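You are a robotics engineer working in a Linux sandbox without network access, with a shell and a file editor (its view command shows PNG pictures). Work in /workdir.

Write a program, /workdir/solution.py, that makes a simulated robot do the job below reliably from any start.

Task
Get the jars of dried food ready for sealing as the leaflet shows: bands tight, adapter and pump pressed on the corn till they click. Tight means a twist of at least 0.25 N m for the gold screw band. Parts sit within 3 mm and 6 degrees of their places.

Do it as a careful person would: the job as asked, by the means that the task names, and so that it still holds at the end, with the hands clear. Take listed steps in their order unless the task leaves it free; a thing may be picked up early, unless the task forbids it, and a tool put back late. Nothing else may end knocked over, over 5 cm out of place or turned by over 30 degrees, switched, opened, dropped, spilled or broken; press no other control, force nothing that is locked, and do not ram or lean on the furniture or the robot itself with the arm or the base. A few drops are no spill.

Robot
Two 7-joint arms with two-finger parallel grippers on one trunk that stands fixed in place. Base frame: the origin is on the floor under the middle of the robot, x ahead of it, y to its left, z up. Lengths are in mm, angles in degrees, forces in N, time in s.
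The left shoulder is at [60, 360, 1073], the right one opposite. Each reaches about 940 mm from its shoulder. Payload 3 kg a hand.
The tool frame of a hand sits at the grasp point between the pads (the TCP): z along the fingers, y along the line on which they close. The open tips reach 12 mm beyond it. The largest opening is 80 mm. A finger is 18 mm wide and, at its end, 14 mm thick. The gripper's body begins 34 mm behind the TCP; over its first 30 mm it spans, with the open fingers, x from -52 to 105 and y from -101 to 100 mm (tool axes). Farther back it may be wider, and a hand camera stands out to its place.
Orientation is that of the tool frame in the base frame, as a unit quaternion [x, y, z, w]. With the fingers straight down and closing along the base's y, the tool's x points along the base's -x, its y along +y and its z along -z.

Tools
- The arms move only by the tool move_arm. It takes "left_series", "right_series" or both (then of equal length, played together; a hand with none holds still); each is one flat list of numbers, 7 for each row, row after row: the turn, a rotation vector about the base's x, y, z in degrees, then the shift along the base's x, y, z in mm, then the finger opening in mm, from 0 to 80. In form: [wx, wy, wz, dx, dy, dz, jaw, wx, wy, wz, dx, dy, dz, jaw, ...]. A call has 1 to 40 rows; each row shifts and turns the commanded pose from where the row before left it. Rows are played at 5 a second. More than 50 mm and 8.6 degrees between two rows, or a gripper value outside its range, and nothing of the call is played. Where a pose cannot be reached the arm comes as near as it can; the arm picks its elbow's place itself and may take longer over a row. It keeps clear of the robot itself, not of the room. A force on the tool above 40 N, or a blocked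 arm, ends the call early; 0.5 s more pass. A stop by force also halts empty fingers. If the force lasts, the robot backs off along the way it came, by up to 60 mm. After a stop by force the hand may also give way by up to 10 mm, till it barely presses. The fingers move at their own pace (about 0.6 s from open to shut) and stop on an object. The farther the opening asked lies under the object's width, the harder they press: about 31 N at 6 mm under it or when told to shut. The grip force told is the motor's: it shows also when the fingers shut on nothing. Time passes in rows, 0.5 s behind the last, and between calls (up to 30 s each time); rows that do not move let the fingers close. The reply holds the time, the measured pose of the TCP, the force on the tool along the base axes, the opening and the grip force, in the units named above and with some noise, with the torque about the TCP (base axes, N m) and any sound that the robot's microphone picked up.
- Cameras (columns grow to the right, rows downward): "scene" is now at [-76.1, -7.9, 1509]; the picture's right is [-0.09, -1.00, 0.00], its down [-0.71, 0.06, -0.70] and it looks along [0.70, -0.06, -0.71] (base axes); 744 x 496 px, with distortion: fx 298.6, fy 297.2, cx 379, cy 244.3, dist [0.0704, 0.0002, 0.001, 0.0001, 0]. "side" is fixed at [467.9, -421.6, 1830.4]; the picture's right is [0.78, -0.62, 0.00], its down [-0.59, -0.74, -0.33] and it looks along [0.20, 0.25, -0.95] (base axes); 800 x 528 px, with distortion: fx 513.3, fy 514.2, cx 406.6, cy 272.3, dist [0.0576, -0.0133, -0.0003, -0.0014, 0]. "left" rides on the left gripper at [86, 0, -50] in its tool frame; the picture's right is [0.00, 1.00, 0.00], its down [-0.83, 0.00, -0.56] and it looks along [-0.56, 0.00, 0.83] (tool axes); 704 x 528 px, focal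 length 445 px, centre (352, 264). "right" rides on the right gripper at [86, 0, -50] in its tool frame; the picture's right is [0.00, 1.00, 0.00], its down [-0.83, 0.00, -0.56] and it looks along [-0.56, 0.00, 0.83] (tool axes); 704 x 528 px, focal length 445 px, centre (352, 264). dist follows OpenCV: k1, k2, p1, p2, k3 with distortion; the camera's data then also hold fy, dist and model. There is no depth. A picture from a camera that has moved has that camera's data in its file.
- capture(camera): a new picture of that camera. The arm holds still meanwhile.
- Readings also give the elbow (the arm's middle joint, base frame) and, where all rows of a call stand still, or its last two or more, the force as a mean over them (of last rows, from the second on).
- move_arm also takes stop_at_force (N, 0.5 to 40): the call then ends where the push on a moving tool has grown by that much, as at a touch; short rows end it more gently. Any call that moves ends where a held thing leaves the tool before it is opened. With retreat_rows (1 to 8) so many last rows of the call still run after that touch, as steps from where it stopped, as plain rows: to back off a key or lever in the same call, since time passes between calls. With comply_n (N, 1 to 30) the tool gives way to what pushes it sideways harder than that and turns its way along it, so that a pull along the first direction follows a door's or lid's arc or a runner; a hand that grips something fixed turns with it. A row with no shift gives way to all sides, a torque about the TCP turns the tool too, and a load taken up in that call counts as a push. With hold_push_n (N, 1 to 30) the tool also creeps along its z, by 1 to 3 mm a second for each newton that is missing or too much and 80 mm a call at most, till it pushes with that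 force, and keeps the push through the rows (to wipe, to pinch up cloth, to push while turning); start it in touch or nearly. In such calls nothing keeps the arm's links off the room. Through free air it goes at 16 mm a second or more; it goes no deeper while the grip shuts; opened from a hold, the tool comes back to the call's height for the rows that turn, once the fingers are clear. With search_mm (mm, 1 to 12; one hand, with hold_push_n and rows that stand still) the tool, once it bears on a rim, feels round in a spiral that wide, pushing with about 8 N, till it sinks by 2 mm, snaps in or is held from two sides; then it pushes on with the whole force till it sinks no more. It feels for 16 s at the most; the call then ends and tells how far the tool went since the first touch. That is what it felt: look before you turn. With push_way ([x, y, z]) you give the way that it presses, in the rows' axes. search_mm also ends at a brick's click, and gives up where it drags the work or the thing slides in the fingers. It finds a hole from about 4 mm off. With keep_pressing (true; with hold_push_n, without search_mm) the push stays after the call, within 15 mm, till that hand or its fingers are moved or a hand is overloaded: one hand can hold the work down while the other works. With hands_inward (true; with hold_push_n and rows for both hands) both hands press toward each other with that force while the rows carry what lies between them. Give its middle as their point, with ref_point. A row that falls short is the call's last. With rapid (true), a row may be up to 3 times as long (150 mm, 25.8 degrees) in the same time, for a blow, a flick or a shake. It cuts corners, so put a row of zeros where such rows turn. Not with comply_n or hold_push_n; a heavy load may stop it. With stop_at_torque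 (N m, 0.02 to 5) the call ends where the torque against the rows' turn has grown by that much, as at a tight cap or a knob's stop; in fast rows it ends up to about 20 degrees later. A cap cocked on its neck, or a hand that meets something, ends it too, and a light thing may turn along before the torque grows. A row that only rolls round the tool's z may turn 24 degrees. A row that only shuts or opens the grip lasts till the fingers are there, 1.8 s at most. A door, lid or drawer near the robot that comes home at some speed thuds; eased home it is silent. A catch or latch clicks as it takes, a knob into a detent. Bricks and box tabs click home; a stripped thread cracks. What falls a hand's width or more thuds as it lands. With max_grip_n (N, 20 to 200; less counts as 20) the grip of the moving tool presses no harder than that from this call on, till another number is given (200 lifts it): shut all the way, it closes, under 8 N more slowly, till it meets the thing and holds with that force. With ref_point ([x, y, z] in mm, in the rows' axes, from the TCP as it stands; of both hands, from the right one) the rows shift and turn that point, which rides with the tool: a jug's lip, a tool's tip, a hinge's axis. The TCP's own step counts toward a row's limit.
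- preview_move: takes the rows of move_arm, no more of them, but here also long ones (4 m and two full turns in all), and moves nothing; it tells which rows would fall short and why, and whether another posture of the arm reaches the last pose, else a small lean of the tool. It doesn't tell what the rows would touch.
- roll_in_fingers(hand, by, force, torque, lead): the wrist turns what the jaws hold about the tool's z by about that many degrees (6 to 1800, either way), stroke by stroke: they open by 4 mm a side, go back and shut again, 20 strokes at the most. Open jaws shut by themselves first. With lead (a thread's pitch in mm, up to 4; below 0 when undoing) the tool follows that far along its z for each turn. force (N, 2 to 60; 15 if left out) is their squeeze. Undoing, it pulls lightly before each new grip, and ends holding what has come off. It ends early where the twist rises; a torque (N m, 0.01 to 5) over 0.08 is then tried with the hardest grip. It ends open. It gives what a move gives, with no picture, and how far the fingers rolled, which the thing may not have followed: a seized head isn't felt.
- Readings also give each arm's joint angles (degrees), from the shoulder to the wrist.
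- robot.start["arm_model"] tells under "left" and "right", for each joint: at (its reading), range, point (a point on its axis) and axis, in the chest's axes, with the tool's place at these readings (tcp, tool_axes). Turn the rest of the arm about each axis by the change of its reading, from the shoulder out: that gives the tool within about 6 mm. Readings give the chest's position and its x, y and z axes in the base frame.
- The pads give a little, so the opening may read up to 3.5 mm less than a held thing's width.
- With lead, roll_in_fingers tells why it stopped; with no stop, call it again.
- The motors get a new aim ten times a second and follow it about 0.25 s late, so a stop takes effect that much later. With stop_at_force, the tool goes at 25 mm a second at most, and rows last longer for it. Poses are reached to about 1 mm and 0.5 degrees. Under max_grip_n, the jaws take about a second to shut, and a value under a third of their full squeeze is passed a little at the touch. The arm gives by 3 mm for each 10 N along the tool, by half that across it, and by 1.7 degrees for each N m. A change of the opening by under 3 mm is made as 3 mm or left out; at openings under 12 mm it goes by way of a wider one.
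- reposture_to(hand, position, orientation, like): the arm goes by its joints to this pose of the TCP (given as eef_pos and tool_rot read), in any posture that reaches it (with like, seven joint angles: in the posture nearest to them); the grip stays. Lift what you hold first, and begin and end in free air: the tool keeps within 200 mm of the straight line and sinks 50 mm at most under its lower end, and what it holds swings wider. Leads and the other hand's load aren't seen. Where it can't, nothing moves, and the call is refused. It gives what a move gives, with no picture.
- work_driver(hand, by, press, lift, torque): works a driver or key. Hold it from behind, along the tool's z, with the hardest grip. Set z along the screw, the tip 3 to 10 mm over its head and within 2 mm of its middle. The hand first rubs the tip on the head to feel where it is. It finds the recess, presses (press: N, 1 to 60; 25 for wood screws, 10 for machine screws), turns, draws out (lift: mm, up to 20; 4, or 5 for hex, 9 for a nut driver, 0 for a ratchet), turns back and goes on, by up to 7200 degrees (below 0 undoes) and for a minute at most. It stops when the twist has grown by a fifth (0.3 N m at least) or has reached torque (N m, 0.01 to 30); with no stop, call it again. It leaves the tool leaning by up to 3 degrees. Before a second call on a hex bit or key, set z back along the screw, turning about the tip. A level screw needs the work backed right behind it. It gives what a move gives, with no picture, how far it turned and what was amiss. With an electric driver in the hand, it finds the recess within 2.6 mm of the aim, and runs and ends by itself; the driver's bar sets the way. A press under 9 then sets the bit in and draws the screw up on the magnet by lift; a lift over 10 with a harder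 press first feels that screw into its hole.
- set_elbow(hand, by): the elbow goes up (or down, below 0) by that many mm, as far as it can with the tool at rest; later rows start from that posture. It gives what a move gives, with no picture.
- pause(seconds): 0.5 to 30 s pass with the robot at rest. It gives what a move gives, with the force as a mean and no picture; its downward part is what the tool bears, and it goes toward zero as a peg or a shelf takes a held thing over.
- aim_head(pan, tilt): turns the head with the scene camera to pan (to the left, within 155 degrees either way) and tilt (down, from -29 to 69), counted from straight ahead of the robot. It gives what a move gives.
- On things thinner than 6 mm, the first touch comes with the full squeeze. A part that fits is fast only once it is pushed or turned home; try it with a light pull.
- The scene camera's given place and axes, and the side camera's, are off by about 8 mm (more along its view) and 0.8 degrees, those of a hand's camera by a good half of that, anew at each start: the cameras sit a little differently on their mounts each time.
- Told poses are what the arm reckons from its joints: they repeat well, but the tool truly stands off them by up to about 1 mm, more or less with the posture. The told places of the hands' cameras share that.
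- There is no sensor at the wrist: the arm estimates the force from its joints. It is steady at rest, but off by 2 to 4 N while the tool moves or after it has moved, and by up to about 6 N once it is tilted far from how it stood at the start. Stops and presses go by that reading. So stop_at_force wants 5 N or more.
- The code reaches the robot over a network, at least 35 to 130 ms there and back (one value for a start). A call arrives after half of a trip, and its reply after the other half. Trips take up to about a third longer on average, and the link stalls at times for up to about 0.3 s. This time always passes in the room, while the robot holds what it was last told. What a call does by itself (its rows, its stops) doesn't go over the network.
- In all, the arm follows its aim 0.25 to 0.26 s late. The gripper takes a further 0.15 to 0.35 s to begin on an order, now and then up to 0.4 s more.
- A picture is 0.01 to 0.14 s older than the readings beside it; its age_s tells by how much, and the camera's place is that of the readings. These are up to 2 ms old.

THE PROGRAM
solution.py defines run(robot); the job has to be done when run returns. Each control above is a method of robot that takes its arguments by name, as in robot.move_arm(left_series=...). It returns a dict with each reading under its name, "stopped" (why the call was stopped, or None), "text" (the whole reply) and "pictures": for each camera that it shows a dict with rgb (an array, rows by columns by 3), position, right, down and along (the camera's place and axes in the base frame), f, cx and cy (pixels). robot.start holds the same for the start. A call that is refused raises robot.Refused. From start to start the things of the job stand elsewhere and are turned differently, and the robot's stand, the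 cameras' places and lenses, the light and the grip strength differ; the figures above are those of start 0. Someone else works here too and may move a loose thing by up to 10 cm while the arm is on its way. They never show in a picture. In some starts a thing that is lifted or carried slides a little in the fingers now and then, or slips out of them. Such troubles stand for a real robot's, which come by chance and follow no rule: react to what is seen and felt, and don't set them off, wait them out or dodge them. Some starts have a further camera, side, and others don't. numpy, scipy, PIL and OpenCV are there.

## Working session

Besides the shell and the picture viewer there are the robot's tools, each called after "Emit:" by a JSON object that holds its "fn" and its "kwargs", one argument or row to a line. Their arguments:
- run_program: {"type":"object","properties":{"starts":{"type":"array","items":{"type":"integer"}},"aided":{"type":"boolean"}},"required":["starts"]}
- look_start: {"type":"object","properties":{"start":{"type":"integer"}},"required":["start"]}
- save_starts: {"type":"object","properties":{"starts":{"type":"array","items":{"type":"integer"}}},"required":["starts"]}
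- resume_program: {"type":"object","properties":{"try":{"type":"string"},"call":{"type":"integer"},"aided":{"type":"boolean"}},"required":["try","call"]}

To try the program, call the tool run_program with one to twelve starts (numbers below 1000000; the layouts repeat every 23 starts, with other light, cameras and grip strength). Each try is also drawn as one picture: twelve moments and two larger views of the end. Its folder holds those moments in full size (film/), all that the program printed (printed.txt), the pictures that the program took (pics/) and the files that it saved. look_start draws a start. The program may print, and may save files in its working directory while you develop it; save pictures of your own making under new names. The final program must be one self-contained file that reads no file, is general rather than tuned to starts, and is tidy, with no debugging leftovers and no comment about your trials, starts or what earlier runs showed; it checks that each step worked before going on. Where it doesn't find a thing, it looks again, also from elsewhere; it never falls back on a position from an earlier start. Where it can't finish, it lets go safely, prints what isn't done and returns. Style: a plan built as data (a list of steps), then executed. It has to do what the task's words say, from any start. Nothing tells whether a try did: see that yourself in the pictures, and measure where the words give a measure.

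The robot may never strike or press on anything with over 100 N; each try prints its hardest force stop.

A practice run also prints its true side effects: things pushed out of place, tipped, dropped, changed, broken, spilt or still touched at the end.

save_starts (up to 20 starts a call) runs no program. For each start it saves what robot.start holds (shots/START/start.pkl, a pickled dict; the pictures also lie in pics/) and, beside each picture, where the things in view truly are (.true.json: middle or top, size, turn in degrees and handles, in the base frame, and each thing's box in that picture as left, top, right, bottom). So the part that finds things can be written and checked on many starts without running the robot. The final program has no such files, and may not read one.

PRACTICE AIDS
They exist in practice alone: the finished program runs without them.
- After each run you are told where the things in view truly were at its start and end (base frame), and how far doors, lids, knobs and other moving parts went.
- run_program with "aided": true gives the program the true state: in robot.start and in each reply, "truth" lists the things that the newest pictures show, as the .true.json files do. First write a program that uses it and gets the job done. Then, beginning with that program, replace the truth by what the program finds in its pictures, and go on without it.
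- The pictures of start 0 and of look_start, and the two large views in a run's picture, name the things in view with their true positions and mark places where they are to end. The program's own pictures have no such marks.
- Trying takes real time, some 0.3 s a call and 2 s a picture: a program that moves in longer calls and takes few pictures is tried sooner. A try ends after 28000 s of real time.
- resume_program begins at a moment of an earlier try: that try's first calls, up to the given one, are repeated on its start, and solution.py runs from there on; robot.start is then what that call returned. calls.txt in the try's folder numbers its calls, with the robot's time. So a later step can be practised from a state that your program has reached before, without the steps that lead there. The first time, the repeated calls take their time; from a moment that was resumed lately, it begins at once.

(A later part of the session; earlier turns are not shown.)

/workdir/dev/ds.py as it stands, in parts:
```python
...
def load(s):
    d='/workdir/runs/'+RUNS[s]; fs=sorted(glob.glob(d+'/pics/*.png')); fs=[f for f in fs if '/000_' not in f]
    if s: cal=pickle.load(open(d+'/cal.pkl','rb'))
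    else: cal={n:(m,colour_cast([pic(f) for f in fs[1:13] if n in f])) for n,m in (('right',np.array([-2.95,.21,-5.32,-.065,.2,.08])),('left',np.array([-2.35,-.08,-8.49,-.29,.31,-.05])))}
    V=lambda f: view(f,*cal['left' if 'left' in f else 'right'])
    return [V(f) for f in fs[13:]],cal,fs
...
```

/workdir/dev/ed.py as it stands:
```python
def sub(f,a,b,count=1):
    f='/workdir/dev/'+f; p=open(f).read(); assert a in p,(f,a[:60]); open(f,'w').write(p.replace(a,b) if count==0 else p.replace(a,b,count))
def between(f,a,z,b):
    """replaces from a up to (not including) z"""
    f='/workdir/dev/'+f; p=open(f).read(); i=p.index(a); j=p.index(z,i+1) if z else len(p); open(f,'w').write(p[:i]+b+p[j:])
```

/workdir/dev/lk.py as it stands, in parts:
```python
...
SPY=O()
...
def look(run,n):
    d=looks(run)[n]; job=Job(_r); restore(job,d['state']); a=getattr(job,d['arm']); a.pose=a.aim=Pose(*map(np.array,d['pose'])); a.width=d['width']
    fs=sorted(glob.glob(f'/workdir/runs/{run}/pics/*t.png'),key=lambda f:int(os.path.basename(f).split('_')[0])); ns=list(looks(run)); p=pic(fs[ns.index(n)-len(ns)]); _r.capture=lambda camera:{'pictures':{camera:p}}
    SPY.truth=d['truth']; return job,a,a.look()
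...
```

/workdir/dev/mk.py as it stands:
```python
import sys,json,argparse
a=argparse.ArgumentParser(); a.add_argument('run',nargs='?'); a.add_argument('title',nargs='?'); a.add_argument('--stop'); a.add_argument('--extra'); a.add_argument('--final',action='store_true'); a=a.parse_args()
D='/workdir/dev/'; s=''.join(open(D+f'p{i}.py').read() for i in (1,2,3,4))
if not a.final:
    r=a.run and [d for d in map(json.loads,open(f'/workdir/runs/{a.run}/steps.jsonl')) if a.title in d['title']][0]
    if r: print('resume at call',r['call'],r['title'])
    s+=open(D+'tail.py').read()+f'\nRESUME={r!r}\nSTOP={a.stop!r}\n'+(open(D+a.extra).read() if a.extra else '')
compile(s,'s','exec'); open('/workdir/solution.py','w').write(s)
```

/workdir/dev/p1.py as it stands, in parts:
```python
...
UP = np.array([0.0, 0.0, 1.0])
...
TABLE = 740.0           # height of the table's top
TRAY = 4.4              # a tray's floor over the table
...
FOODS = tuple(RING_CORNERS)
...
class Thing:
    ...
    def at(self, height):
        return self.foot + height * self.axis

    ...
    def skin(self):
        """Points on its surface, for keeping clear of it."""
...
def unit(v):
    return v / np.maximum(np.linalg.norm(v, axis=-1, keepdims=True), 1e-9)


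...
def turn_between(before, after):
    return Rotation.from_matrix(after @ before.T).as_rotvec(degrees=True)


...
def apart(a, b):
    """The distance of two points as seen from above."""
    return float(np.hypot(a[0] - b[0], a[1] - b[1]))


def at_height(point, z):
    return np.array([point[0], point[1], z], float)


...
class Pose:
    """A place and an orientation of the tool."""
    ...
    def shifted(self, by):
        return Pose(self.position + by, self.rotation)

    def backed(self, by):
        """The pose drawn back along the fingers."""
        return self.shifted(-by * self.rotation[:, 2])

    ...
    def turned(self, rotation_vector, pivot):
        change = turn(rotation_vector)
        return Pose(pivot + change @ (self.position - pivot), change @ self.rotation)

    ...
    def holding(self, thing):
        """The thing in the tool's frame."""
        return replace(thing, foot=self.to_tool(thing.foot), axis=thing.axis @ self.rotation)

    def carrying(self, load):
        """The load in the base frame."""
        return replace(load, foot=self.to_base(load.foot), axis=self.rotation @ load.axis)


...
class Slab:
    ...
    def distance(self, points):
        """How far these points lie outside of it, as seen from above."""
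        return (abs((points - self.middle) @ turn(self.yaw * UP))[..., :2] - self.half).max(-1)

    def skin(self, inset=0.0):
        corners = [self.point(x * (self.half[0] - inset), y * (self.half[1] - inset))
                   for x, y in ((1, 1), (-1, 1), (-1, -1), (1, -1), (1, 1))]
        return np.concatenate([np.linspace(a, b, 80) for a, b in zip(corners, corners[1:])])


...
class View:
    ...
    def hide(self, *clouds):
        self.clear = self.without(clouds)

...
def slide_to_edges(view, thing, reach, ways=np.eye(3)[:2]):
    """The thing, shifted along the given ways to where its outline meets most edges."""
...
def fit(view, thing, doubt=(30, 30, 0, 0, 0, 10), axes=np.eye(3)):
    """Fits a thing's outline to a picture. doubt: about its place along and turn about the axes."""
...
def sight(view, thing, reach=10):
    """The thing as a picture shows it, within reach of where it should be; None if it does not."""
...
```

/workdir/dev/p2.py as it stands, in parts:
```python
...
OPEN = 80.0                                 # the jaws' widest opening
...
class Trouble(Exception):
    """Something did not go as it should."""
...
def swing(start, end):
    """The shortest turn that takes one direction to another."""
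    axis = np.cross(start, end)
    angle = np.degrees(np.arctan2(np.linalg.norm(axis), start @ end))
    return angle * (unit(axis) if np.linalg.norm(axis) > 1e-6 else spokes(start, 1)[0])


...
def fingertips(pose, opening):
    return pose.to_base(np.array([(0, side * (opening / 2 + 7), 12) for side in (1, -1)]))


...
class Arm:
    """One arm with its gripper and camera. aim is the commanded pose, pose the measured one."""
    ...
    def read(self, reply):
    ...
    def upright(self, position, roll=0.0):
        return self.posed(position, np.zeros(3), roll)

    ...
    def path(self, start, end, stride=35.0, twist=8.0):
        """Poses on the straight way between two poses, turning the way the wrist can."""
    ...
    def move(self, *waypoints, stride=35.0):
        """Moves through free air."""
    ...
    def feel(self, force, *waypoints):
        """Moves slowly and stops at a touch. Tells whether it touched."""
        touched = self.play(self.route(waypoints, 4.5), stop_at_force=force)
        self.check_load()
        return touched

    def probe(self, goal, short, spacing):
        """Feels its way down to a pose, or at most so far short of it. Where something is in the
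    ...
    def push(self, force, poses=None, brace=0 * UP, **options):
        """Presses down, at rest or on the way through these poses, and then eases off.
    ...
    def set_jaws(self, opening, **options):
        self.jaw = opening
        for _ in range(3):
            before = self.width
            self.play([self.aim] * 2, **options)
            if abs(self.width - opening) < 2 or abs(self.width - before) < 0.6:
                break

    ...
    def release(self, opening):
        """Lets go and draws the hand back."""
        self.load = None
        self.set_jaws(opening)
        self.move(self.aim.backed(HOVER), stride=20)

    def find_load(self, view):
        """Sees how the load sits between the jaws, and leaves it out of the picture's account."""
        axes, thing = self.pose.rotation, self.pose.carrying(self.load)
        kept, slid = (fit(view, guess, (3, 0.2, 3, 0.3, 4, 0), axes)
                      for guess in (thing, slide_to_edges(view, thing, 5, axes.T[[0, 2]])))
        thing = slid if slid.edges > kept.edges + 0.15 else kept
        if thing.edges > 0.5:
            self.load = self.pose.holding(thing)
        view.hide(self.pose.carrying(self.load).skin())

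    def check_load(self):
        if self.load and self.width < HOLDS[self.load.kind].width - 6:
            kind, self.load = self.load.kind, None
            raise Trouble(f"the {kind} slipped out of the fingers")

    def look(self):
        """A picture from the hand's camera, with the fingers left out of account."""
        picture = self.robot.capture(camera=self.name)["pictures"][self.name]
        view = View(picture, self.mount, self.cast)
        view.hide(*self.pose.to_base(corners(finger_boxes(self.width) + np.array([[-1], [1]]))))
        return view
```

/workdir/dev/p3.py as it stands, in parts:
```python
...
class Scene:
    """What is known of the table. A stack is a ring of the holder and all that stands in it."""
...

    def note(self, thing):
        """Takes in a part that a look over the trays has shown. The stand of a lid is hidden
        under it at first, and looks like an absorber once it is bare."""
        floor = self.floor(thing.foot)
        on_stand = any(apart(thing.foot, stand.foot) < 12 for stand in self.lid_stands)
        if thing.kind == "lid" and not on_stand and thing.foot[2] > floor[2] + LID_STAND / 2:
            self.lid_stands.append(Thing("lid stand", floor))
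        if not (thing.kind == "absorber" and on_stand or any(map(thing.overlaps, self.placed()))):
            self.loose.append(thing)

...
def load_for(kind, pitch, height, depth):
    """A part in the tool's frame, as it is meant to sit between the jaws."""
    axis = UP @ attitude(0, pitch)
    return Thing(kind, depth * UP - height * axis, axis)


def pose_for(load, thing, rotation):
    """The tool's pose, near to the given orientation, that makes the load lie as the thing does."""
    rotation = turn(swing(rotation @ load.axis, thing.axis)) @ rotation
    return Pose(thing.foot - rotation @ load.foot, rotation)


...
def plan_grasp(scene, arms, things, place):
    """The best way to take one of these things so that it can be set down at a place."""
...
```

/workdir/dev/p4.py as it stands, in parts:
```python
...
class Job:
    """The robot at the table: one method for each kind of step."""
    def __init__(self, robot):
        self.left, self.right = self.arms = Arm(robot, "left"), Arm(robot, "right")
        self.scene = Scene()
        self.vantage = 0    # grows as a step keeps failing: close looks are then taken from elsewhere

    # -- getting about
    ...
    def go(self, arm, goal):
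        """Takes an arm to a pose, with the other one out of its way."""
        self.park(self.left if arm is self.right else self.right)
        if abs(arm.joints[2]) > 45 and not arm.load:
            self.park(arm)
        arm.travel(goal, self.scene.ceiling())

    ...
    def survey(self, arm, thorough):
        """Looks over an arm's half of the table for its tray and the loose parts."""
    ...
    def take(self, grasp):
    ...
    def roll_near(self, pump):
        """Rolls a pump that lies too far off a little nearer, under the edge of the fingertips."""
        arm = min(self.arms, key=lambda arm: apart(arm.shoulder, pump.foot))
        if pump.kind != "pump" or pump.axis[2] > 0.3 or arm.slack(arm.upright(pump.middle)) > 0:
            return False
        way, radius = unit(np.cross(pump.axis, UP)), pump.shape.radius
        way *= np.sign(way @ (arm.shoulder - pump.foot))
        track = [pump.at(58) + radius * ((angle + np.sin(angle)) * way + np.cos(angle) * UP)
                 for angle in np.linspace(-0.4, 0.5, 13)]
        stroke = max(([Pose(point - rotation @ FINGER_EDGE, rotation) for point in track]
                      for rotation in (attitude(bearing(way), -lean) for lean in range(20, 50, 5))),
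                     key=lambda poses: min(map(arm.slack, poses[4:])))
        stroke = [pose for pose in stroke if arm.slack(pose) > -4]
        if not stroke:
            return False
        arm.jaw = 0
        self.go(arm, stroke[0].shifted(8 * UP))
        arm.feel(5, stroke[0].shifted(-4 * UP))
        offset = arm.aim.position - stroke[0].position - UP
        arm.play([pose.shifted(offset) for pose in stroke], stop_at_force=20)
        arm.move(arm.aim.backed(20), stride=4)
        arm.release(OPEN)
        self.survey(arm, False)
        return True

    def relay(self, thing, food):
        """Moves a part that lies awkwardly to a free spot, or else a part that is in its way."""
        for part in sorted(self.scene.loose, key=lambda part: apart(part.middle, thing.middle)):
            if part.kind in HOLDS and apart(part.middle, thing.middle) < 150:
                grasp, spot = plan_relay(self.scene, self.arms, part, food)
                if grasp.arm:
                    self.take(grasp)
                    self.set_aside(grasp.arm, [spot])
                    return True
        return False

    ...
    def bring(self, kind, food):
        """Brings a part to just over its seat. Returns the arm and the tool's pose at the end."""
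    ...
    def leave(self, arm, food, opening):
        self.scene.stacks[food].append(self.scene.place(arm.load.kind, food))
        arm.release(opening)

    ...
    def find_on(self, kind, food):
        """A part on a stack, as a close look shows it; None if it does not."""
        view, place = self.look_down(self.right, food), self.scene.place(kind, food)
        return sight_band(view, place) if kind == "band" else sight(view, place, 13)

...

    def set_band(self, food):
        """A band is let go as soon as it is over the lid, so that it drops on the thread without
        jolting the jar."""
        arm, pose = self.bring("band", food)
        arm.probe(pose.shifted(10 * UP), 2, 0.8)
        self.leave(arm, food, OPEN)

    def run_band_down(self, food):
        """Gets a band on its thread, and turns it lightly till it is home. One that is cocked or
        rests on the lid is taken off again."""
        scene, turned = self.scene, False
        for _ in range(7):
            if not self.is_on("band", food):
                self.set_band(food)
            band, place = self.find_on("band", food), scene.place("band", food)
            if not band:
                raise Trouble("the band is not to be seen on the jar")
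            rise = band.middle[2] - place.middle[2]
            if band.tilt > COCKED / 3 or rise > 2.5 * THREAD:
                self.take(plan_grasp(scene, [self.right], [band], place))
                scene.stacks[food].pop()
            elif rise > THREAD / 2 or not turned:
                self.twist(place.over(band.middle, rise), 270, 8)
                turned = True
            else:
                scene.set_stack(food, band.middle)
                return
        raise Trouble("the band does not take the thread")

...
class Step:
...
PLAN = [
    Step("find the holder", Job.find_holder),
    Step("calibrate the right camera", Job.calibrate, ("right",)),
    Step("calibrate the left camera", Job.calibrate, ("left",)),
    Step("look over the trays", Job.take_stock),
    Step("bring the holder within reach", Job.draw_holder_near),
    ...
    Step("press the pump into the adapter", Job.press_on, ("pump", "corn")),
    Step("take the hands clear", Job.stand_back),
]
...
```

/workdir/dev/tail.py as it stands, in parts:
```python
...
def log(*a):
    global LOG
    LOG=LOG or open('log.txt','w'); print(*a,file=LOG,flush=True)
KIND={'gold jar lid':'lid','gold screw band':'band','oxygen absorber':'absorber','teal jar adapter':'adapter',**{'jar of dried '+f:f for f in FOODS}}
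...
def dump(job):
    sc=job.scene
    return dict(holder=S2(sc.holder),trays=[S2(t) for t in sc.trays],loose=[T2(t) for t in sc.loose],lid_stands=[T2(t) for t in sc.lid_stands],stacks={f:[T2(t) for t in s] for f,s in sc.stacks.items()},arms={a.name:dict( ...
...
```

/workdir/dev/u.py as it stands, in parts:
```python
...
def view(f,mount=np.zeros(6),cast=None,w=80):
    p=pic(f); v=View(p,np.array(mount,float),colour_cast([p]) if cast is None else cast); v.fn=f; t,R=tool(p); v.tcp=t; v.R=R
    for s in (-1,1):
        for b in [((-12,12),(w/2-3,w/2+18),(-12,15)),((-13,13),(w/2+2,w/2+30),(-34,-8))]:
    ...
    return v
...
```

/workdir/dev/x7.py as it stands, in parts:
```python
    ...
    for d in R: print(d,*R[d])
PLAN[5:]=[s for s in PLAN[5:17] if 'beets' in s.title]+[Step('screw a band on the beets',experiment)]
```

View /workdir/dev/a.png

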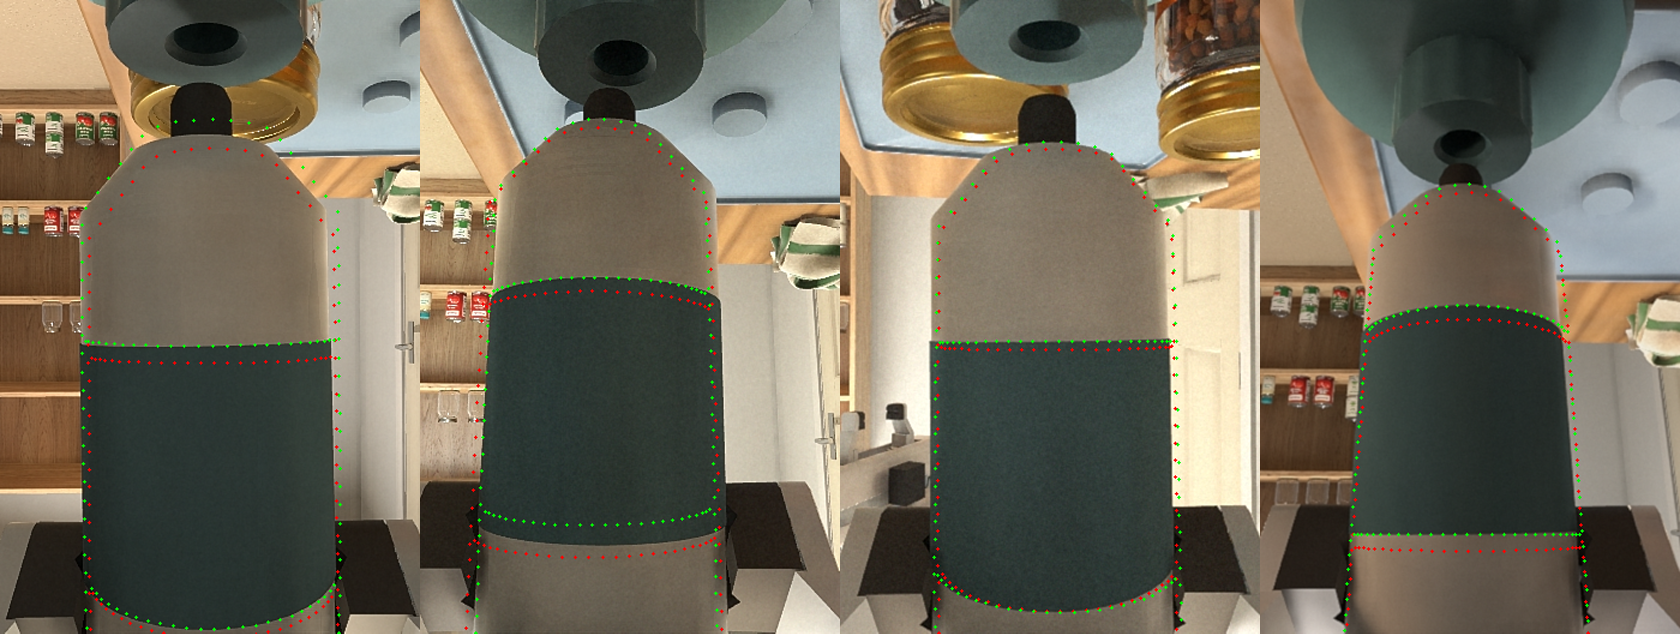

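```bash
cd /workdir/dev; cat > fl.py <<'E'
from lk import *
import re,pickle
from multiprocessing import Pool
V=lambda s: np.array(s.split(),float)
def one(run):
    lines=open(f'/workdir/runs/{run}/log.txt').read().splitlines(); out=[]
    for i,l in enumerate(lines):
        if not l.startswith('   load'): continue
        n=int(re.findall(r'#(\d+) LOOK',lines[i-1])[0]); job,a,v=look(run,n); k=a.load.kind
        held=a.pose.carrying(a.load); axes=a.pose.rotation; D=(3,1,3,.3,4,0); t0=time.time()
        F={}
        for tilt,depth in product((0,-4,4,-8,8),(0,-2.5,2.5)):
            g=a.pose.turned(tilt*axes[:,1],a.pose.position).shifted(depth*v.axes[2]).carrying(a.load)
            F[tilt,depth]=fit(v,slide_to_edges(v,g,8.5,v.axes[:2]*[[.2],[.6]]),D,axes)
        kept=fit(v,held,D,axes); dt=time.time()-t0
        a.find_load(v); old=a.pose.carrying(a.load)
        x=unit(at_height(axes[:,0],0)); B=np.array([x,np.cross(UP,x),UP]); tt=None
        if k=='pump':
            s=[j for j in range(i,min(i+40,len(lines))) if 'snap' in lines[j]]
            seat=sight(v,job.scene.seat('corn'))
            if not s or not seat: continue
            place=job.scene.place('pump','corn')
            P=Pose(V(re.findall(r'\[([^\]]*)\]',lines[s[0]+1])[0]),pose_for(a.load,place,axes).rotation)
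            e=lambda t: B@(P.carrying(a.pose.holding(t)).foot-at_height(seat.foot,place.foot[2]))
        else:
            c=[q for q in SPY.truth if KIND.get(q['name'])==k and np.linalg.norm(q['centre']-held.middle)<15]
            if not c: continue
            e=lambda t: B@(t.middle-c[0]['centre']); tt=c[0].get('tilt')
        if 'force=6' in lines[i-2]: k='band2'
        if k in FOODS: k='jar'
        rec=lambda t:(t.edges,e(t),t.tilt)
        out.append(dict(run=run,n=n,kind=k,tilt=tt,dt=dt,held=rec(held),old=rec(old),kept=rec(kept),F={q:rec(f) for q,f in F.items()}))
    return out
runs=sorted(os.path.basename(r) for r in glob.glob('/workdir/runs/04[123]*'))
with Pool(2) as p: R=sum(p.map(one,runs),[])
pickle.dump(R,open('fl.pkl','wb'))
E
time python fl.py; cat > fl2.py <<'E'
import pickle,numpy as np
np.set_printoptions(precision=2,suppress=True)
R=pickle.load(open('fl.pkl','rb')); print(np.mean([r['dt'] for r in R]))
def pick(r,m):
    b=max(r['F'].values(),key=lambda x:x[0]); t=b if b[0]>r['kept'][0]+m else r['kept']
    return t if t[0]>.5 else r['held']
for k in ('jar','absorber','lid','band','band2','pump'):
    S=[r for r in R if r['kind']==k]; print(k,len(S))
    for name,f in [('held',lambda r:r['held']),('old',lambda r:r['old'])]+[(f'new{m}',lambda r,m=m:pick(r,m)) for m in (0,.08,.15)]:
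        E=np.array([f(r)[1] for r in S]); T=np.array([abs(f(r)[2]-r['tilt']) for r in S if r['tilt'] is not None] or [0])
        print('  %-7s'%name,'mean',E.mean(0),'sd',E.std(0),'max',abs(E).max(0),'tilt %.1f %.1f'%(T.mean(),T.max()),'e %.2f'%np.mean([f(r)[0] for r in S]))
E
python fl2.py
```

```text
0.25318577530187203
jar 68
  held    mean [-0.54 -0.01  0.7 ] sd [0.92 0.48 0.86] max [3.47 1.22 2.3 ] tilt 0.3 1.0 e 0.00
  old     mean [-0.98  0.    0.05] sd [0.81 0.47 1.02] max [4.39 1.16 4.44] tilt 0.4 1.0 e 0.72
  new0    mean [-1.41  0.05 -0.33] sd [2.25 0.76 1.8 ] max [10.58  1.71  5.4 ] tilt 1.9 8.5 e 0.79
  new0.08 mean [-1.15 -0.03 -0.18] sd [1.74 0.63 1.46] max [10.58  1.66  5.18] tilt 1.2 8.0 e 0.78
  new0.15 mean [-1.1  -0.03 -0.  ] sd [1.68 0.58 1.28] max [10.58  1.66  5.18] tilt 1.0 8.0 e 0.77
absorber 68
  held    mean [-0.46  0.07  0.23] sd [0.8  0.49 0.87] max [2.32 1.41 1.9 ] tilt 0.4 4.9 e 0.00
  old     mean [-1.46  0.06 -0.49] sd [0.95 0.49 0.81] max [4.32 1.23 2.26] tilt 0.5 2.8 e 0.90
  new0    mean [-1.51  0.02 -0.46] sd [0.76 0.69 0.72] max [3.19 1.55 3.97] tilt 0.4 5.3 e 1.09
  new0.08 mean [-1.48  0.02 -0.47] sd [0.65 0.68 0.47] max [2.99 1.54 1.55] tilt 0.3 0.7 e 1.07
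  new0.15 mean [-1.44  0.02 -0.41] sd [0.7  0.68 0.59] max [2.99 1.54 1.74] tilt 0.4 2.4 e 1.05
lid 68
  held    mean [-0.67 -0.29  0.36] sd [0.64 0.46 0.68] max [2.41 1.35 2.2 ] tilt 0.3 1.0 e 0.00
  old     mean [-0.68 -0.3   0.3 ] sd [0.68 0.43 0.48] max [2.24 1.13 1.26] tilt 0.5 1.2 e 0.72
  new0    mean [-0.61 -0.33  0.35] sd [0.48 0.47 0.39] max [1.6  1.38 1.07] tilt 0.5 1.2 e 0.77
  new0.08 mean [-0.61 -0.34  0.35] sd [0.47 0.47 0.4 ] max [1.6  1.38 1.15] tilt 0.5 1.2 e 0.76
  new0.15 mean [-0.64 -0.32  0.33] sd [0.56 0.45 0.43] max [2.32 1.1  1.15] tilt 0.5 1.2 e 0.75
band 74
  held    mean [-0.7  -0.41 -0.75] sd [0.83 0.41 1.01] max [2.68 1.19 3.61] tilt 0.6 7.7 e 0.00
  old     mean [-0.86 -0.43 -0.45] sd [0.56 0.39 0.55] max [2.13 1.07 2.79] tilt 0.8 7.7 e 0.83
  new0    mean [-0.72 -0.47 -0.12] sd [0.64 0.44 0.8 ] max [3.38 1.35 3.76] tilt 0.6 1.5 e 0.89
  new0.08 mean [-0.83 -0.46 -0.39] sd [0.61 0.44 0.65] max [3.38 1.35 3.76] tilt 0.7 1.5 e 0.87
  new0.15 mean [-0.8  -0.47 -0.36] sd [0.55 0.43 0.61] max [2.05 1.41 2.77] tilt 0.7 1.5 e 0.87
band2 36
  held    mean [-0.78 -0.19 -0.3 ] sd [0.61 0.46 0.95] max [2.06 1.35 3.56] tilt 2.6 10.9 e 0.00
  old     mean [-0.93 -0.21 -1.2 ] sd [0.86 0.45 2.24] max [3.4  1.23 6.98] tilt 2.6 10.3 e 0.66
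  new0    mean [-0.29 -0.29  0.1 ] sd [1.13 0.48 0.8 ] max [5.06 1.17 1.8 ] tilt 0.6 2.0 e 0.86
  new0.08 mean [-0.34 -0.3  -0.03] sd [1.12 0.47 0.71] max [5.06 1.17 1.25] tilt 0.7 2.0 e 0.84
  new0.15 mean [-0.39 -0.3  -0.14] sd [1.14 0.47 0.69] max [5.06 1.2  1.25] tilt 0.7 2.0 e 0.84
pump 13
  held    mean [ 0.68 -0.21  1.9 ] sd [2.54 0.65 0.97] max [6.74 1.56 3.76] tilt 0.0 0.0 e 0.00
  old     mean [ 0.85 -0.22  0.66] sd [1.   0.59 0.82] max [3.9  1.54 2.28] tilt 0.0 0.0 e 0.91
  new0    mean [0.48 0.01 0.44] sd [0.8  0.51 0.58] max [1.66 1.13 1.24] tilt 0.0 0.0 e 1.13
  new0.08 mean [ 0.51 -0.    0.43] sd [0.79 0.5  0.58] max [1.66 1.06 1.24] tilt 0.0 0.0 e 1.12
  new0.15 mean [ 0.52 -0.01  0.42] sd [0.79 0.5  0.58] max [1.66 1.06 1.24] tilt 0.0 0.0 e 1.11
real	0m54.909s
user	1m46.557s
sys	0m1.520s
```

```bash
cd /workdir/dev; cat > e.py <<'E'
from ed import *
between('p2.py','''    def find_load''','''    def check_load''','''    def find_load(self, view):
        """Sees how the load sits between the jaws, and leaves it out of the picture's account.
        Glass shows too many edges to be searched for widely."""
        def fitted(guess):
            return fit(view, guess, (3, 1, 3, 0.3, 4, 0), pose.rotation)

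        pose = self.pose
        best = kept = fitted(pose.carrying(self.load))
        slips = () if kept.kind in FOODS else product((0, -4, 4, -8, 8), (0, -2.5, 2.5))
        for tilt, depth in slips:
            slid = pose.turned(tilt * pose.rotation[:, 1], pose.position)
            guess = slid.shifted(depth * view.axes[2]).carrying(self.load)
            thing = fitted(slide_to_edges(view, guess, 8.5, view.axes[:2] * [[0.2], [0.6]]))
            if thing.edges > max(best.edges, kept.edges + 0.12):
                best = thing
        if best.edges > 0.5:
            self.load = pose.holding(best)
        view.hide(pose.carrying(self.load).skin())

''')
between('p4.py','''    def set_band''','''    def run_band_down''','''    def set_band(self, food):
        """A band is let go as soon as it is over the lid, so that it drops on the thread without
        jolting the jar. One that tips in the fingers has caught on the lid with its high side:
        it is eased that way and levelled."""
        arm, pose = self.bring("band", food)
        arm.probe(pose.shifted(10 * UP), 2, 0.8)
        for _ in range(4):
            arm.find_load(arm.look())
            band = arm.pose.carrying(arm.load)
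            if band.tilt < 3.5:
                self.leave(arm, food, OPEN)
                return
            eased = arm.aim.shifted(UP - 1.2 * unit(at_height(band.axis, 0)))
            level = eased.turned(swing(band.axis, UP), band.middle).shifted(-UP)
            if np.linalg.norm(turn_between(pose.rotation, level.rotation)) > 18:
                break
            arm.feel(8, eased, level)
        raise Trouble("the band catches on the lid")

''')
sub('p4.py','''        way *= np.sign(way @ (arm.shoulder - pump.foot))
''','''        way *= np.sign(way @ (arm.shoulder - pump.foot))
        tray = self.scene.tray_near(arm.shoulder)
        in_the_way = tray.distance(pump.middle + 55 * way) < 0 < tray.distance(pump.middle)
        if in_the_way and arm not in self.tray_homes:
            self.tray_homes[arm] = tray.middle
            self.slide_tray(arm, tray.middle - [80, 0, 0])
            return True
''')
sub('p4.py','''        """Rolls a pump that lies too far off a little nearer, under the edge of the fingertips."""''','''        """Rolls a pump that lies too far off a little nearer, under the edge of the fingertips.
        A tray that is in its way is drawn back first."""''')
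sub('p4.py','''    def relay(self, thing, food):''','''    def slide_tray(self, arm, goal):
        """Drags the tray on an arm's side to a place, under the fingertips."""
        for _ in range(3):
            middle = self.scene.tray_near(arm.shoulder).middle
            if apart(middle, goal) < 15:
                return
            touch = arm.upright(at_height(middle, TABLE + TRAY + 12))
            arm.jaw = 50
            self.go(arm, touch.backed(25))
            arm.feel(6, touch.backed(-2))
            arm.push(12, [arm.aim] * 3 + arm.path(arm.aim, arm.aim.shifted(goal - middle), 5))
            arm.release(OPEN)
            self.survey(arm, False)
        raise Trouble("the tray does not slide")

    def return_trays(self):
        for arm, home in self.tray_homes.items():
            self.slide_tray(arm, home)

    def relay(self, thing, food):''')
sub('p4.py','''        self.scene = Scene()
''','''        self.scene = Scene()
        self.tray_homes = {}
''')
sub('p4.py','''    Step("take the hands clear"''','''    Step("push the trays back", Job.return_trays),
    Step("take the hands clear"''')
sub('p3.py','''    def note(self, thing):''','''    def tray_near(self, point):
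        return min(self.trays, key=lambda tray: apart(tray.middle, point))

    def note(self, thing):''')
E
python e.py; cat > x8.py <<'E'

ATTEMPTS=2
def note(food):
    T=SPY.r.capture(camera='right').get('truth') or []
    j=[t for t in T if t['name'].endswith('dried '+food)][0]
    o={t['name'].split()[-1][:3]:t for t in T if t is not j and apart(t['centre'],j['centre'])<20}
    return complex(*np.subtract(o['abs']['centre'],j['centre'])[:2])*np.exp(-1j*np.radians(j['yaw'])),o.get('ban')
def experiment(job):
    food='beets'; arm=job.right; last=note(food)[0]; R=[]; probe=Arm.probe; fl=Arm.find_load; S={}
    def pr(a,goal,*r):
        n=SPY.n; S['t']=[]; probe(a,goal.shifted(S['e']*unit(at_height(goal.rotation[:,0],0))),*r); S['n']=(SPY.n-n+1)//2
    def f(a,v): fl(a,v); S.setdefault('t',[]).append('%.0f'%a.pose.carrying(a.load).tilt)
    Arm.probe=pr; Arm.find_load=f
    for k in range(24):
        S['e']=(0,.7,-.7)[k%3]; log('TRIAL',k)
        try: job.set_band(food)
        except Trouble as t: print(S['e'],'FAIL',t,S['t'],end=' | '); last=note(food)[0]; continue
        b,band=note(food); print('%+.0f n%d t%s a%.0f'%(S['e'],S['n'],'>'.join(S['t']),abs(b-last))+(' Z%d/%d'%(band['centre'][2],band['tilt']) if band['centre'][2]!=856 else ''),end=' | ')
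        place=job.scene.place('band',food)
        if band['centre'][2]>858:
            job.take(plan_grasp(job.scene,[arm],[job.find_on('band',food)],place))
        else:
            arm.move(arm.upright(place.at(40))); arm.move(arm.upright(place.at(13.8+4.8))); arm.set_jaws(0); arm.load=load_for('band',0,9,5)
            back=arm.aim.turned(24*UP,place.foot); arm.move(back.shifted(UP)); arm.feel(12,back.shifted(17*UP))
        job.scene.stacks[food].pop(); last=note(food)[0]
PLAN[5:]=[s for s in PLAN[5:17] if 'beets' in s.title]+[Step('screw a band on the beets',experiment)]
E
python mk.py --extra x8.py
```

```text
(no output)
```

Emit:
{"fn": "run_program", "kwargs": {
  "starts": [8,12,19],
  "aided": true
}}

```text
start 8: the program ran to its end; ended at 689 s after 529 calls; force stops 0; side effects: sealing band2 is still touched; picture: runs/044_start8/film.png
truly, at the start (base frame, mm): jar holder middle [693.0, -29.0, 758.0], turned -92.0 degrees; jar of dried corn middle [541.0, 185.0, 793.0], turned -90.0 degrees; oxygen absorber middle [526.0, 411.0, 752.0], turned -61.0 degrees; gold jar lid middle [521.0, -227.0, 758.0], turned -89.0 degrees; jar of dried peas middle [541.0, 285.0, 793.0], turned -90.0 degrees; oxygen absorber middle [617.0, 404.0, 752.0], turned -12.0 degrees; gold jar lid middle [522.0, -327.0, 758.0], turned -89.0 degrees; jar of dried carrots middle [645.0, 185.0, 793.0], turned -90.0 degrees; oxygen absorber middle [676.0, 370.0, 752.0], turned 167.0 degrees; gold jar lid middle [625.0, -226.0, 758.0], turned -89.0 degrees; jar of dried beets middle [645.0, 285.0, 793.0], turned -90.0 degrees; oxygen absorber middle [771.0, 380.0, 752.0], turned -63.0 degrees; gold jar lid middle [626.0, -326.0, 758.0], turned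 -89.0 degrees; gold screw band middle [523.0, -427.0, 753.0], turned -89.0 degrees; gold screw band middle [627.0, -426.0, 753.0], turned -89.0 degrees; gold screw band middle [715.0, -387.0, 753.0], turned -83.0 degrees
truly, at the end (base frame, mm): jar holder middle [679.0, -28.0, 758.0], turned -92.0 degrees; jar of dried corn middle [541.0, 185.0, 793.0], turned -90.0 degrees; oxygen absorber middle [526.0, 411.0, 752.0], turned -61.0 degrees; gold jar lid middle [521.0, -227.0, 758.0], turned -90.0 degrees; jar of dried peas middle [541.0, 285.0, 793.0], turned -90.0 degrees; oxygen absorber middle [617.0, 404.0, 752.0], turned -12.0 degrees; gold jar lid middle [522.0, -327.0, 758.0], turned -90.0 degrees; jar of dried carrots middle [645.0, 185.0, 793.0], turned -90.0 degrees; oxygen absorber middle [738.0, -93.0, 835.0], turned -11.0 degrees; gold jar lid middle [625.0, -226.0, 758.0], turned -89.0 degrees; jar of dried beets middle [737.0, -89.0, 808.0], turned -20.0 degrees; oxygen absorber middle [771.0, 380.0, 752.0], turned -63.0 degrees; gold jar lid middle [738.0, -89.0, 857.0], turned 160.0 degrees; gold screw band middle [523.0, -427.0, 753.0], turned -90.0 degrees; gold screw band middle [627.0, -426.0, 753.0], turned -90.0 degrees; gold screw band middle [738.0, -89.0, 873.0], turned 49.0 degrees
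+0 n1 t1 a1 | +1 n1 t0 a0 | -1 n1 t1 a0 | +0 n1 t0 a0 | +1 n1 t2 a0 | -1 n1 t0 a1 | +0 n1 t1 a0 | +1 n1 t0 a0 | -1 n1 t0 a0 | +0 n1 t0 a0 | +1 n1 t0 a0 | -1 n5 t4>0 a1 | +0 n1 t0 a0 | +1 n20 t0 a0 | -1 n1 t0 a0 | +0 n1 t1 a0 | +1 n1 t1 a0 | -1 n1 t0 a0 | +0 n4 t0 a1 | +1 n1 t0 a1 | -1 n1 t0 a0 | +0 n2 t4>0 a1 | +1 n1 t0 a0 | -1 n1 t0 a0 | The jars are ready for sealing.

start 12: the program ran to its end; ended at 739 s after 596 calls; force stops 0; side effects: sealing band1 is still touched; picture: runs/044_start12/film.png
truly, at the start (base frame, mm): jar holder middle [757.0, -74.0, 758.0], turned -177.0 degrees; jar of dried corn middle [592.0, 140.0, 793.0], turned -91.0 degrees; oxygen absorber middle [568.0, 320.0, 752.0], turned -123.0 degrees; gold jar lid middle [593.0, -268.0, 758.0], turned -91.0 degrees; jar of dried peas middle [594.0, 240.0, 793.0], turned -91.0 degrees; oxygen absorber middle [654.0, 344.0, 752.0], turned -91.0 degrees; gold jar lid middle [590.0, -368.0, 758.0], turned -91.0 degrees; jar of dried carrots middle [696.0, 138.0, 793.0], turned -91.0 degrees; oxygen absorber middle [716.0, 359.0, 752.0], turned -13.0 degrees; gold jar lid middle [697.0, -271.0, 758.0], turned -91.0 degrees; jar of dried beets middle [698.0, 238.0, 793.0], turned -91.0 degrees; oxygen absorber middle [784.0, 254.0, 752.0], turned -96.0 degrees; gold jar lid middle [694.0, -371.0, 758.0], turned -91.0 degrees; gold screw band middle [588.0, -468.0, 753.0], turned -91.0 degrees; gold screw band middle [692.0, -471.0, 753.0], turned -91.0 degrees; gold screw band middle [808.0, -396.0, 753.0], turned -20.0 degrees
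truly, at the end (base frame, mm): jar holder middle [705.0, -61.0, 758.0], turned -178.0 degrees; jar of dried corn middle [592.0, 140.0, 793.0], turned -91.0 degrees; oxygen absorber middle [568.0, 320.0, 752.0], turned -123.0 degrees; gold jar lid middle [593.0, -268.0, 758.0], turned -91.0 degrees; jar of dried peas middle [594.0, 240.0, 793.0], turned -91.0 degrees; oxygen absorber middle [654.0, 344.0, 752.0], turned -91.0 degrees; gold jar lid middle [590.0, -368.0, 758.0], turned -91.0 degrees; jar of dried carrots middle [696.0, 138.0, 793.0], turned -91.0 degrees; oxygen absorber middle [716.0, 359.0, 752.0], turned -13.0 degrees; gold jar lid middle [697.0, -271.0, 758.0], turned -91.0 degrees; jar of dried beets middle [649.0, -124.0, 808.0], turned 36.0 degrees; oxygen absorber middle [652.0, -120.0, 835.0], turned 91.0 degrees; gold jar lid middle [649.0, -124.0, 857.0], turned 128.0 degrees; gold screw band middle [588.0, -468.0, 753.0], turned -91.0 degrees; gold screw band middle [649.0, -123.0, 873.0], turned 10.0 degrees; gold screw band middle [808.0, -396.0, 753.0], turned -20.0 degrees
+0 n1 t0 a0 | +1 n1 t9>0 a1 | -1 n4 t1 a0 | +0 n1 t5>0 a1 | +1 n2 t7>0 a0 | -1 n1 t0 a1 | +0 n1 t7>1 a0 | +1 n12 t0 a0 | -1 n1 t1 a0 | +0 n1 t8>0 a0 | +1 n3 t8>0 a0 | -1 n1 t0 a1 | +0 n9 t0 a0 | +1 n1 t0 a0 | -1 n1 t0 a0 | +0 n1 t7>0 a1 | +1 n22 t1 a0 | -1 n1 t0 a1 | +0 n1 t6>0 a1 | +1 n9 t6>0 a1 | -1 n1 t0 a1 | +0 n1 t7>0 a1 | +1 n1 t0 a1 | -1 n1 t0 a0 | The jars are ready for sealing.

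start 19: the program ran to its end; ended at 957 s after 672 calls; force stops 0; side effects: sealing band1 is still touched; picture: runs/044_start19/film.png
truly, at the start (base frame, mm): jar holder middle [730.0, -70.0, 758.0], turned -80.0 degrees; jar of dried corn middle [641.0, 135.0, 793.0], turned -90.0 degrees; oxygen absorber middle [612.0, 317.0, 752.0], turned -34.0 degrees; gold jar lid middle [641.0, -275.0, 758.0], turned -90.0 degrees; jar of dried peas middle [641.0, 235.0, 793.0], turned -90.0 degrees; oxygen absorber middle [700.0, 340.0, 752.0], turned -90.0 degrees; gold jar lid middle [641.0, -375.0, 758.0], turned -90.0 degrees; jar of dried carrots middle [756.0, 131.0, 793.0], turned -112.0 degrees; oxygen absorber middle [822.0, 316.0, 752.0], turned -121.0 degrees; gold jar lid middle [745.0, -275.0, 758.0], turned -90.0 degrees; jar of dried beets middle [745.0, 235.0, 793.0], turned -90.0 degrees; oxygen absorber middle [889.0, 319.0, 752.0], turned 79.0 degrees; gold jar lid middle [745.0, -375.0, 758.0], turned -90.0 degrees; gold screw band middle [641.0, -475.0, 753.0], turned -90.0 degrees; gold screw band middle [745.0, -475.0, 753.0], turned -90.0 degrees; gold screw band middle [848.0, -460.0, 753.0], turned 5.0 degrees
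truly, at the end (base frame, mm): jar holder middle [702.0, -70.0, 758.0], turned -80.0 degrees; jar of dried corn middle [641.0, 135.0, 793.0], turned -90.0 degrees; oxygen absorber middle [612.0, 317.0, 752.0], turned -34.0 degrees; gold jar lid middle [641.0, -275.0, 758.0], turned -90.0 degrees; jar of dried peas middle [641.0, 235.0, 793.0], turned -90.0 degrees; oxygen absorber middle [772.0, -116.0, 835.0], turned 132.0 degrees; gold jar lid middle [641.0, -375.0, 758.0], turned -90.0 degrees; jar of dried carrots middle [756.0, 131.0, 793.0], turned -112.0 degrees; oxygen absorber middle [822.0, 316.0, 752.0], turned -121.0 degrees; gold jar lid middle [745.0, -275.0, 758.0], turned -90.0 degrees; jar of dried beets middle [772.0, -115.0, 808.0], turned -67.0 degrees; oxygen absorber middle [889.0, 319.0, 752.0], turned 79.0 degrees; gold jar lid middle [771.0, -115.0, 857.0], turned 112.0 degrees; gold screw band middle [641.0, -475.0, 753.0], turned -90.0 degrees; gold screw band middle [771.0, -115.0, 873.0], turned -151.0 degrees; gold screw band middle [848.0, -460.0, 753.0], turned 5.0 degrees
stand the beets in the holder: the beets slipped out of the fingers
+0 n1 t0 a0 | +1 n4 t0 a0 | -1 n1 t1 a0 | +0 n1 t0 a0 | +1 n1 t0 a0 | -1 n1 t0 a1 | +0 n1 t2 a1 | 0.7 FAIL the band does not go down to its seat [] | -1 n1 t0 a0 | +0 n8 t6>0 a1 | +1 n12 t3 a0 | -1 n1 t0 a0 | +0 n1 t0 a0 | +1 n5 t6>7>0 a1 | -1 n1 t0 a0 | +0 n1 t0 a0 | +1 n2 t1 a0 | -1 n1 t0 a0 | +0 n1 t0 a0 | +1 n4 t1 a0 | -1 n1 t0 a0 | +0 n1 t5>0 a0 | +1 n20 t0 a0 | -1 n1 t1 a0 | The jars are ready for sealing.
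```

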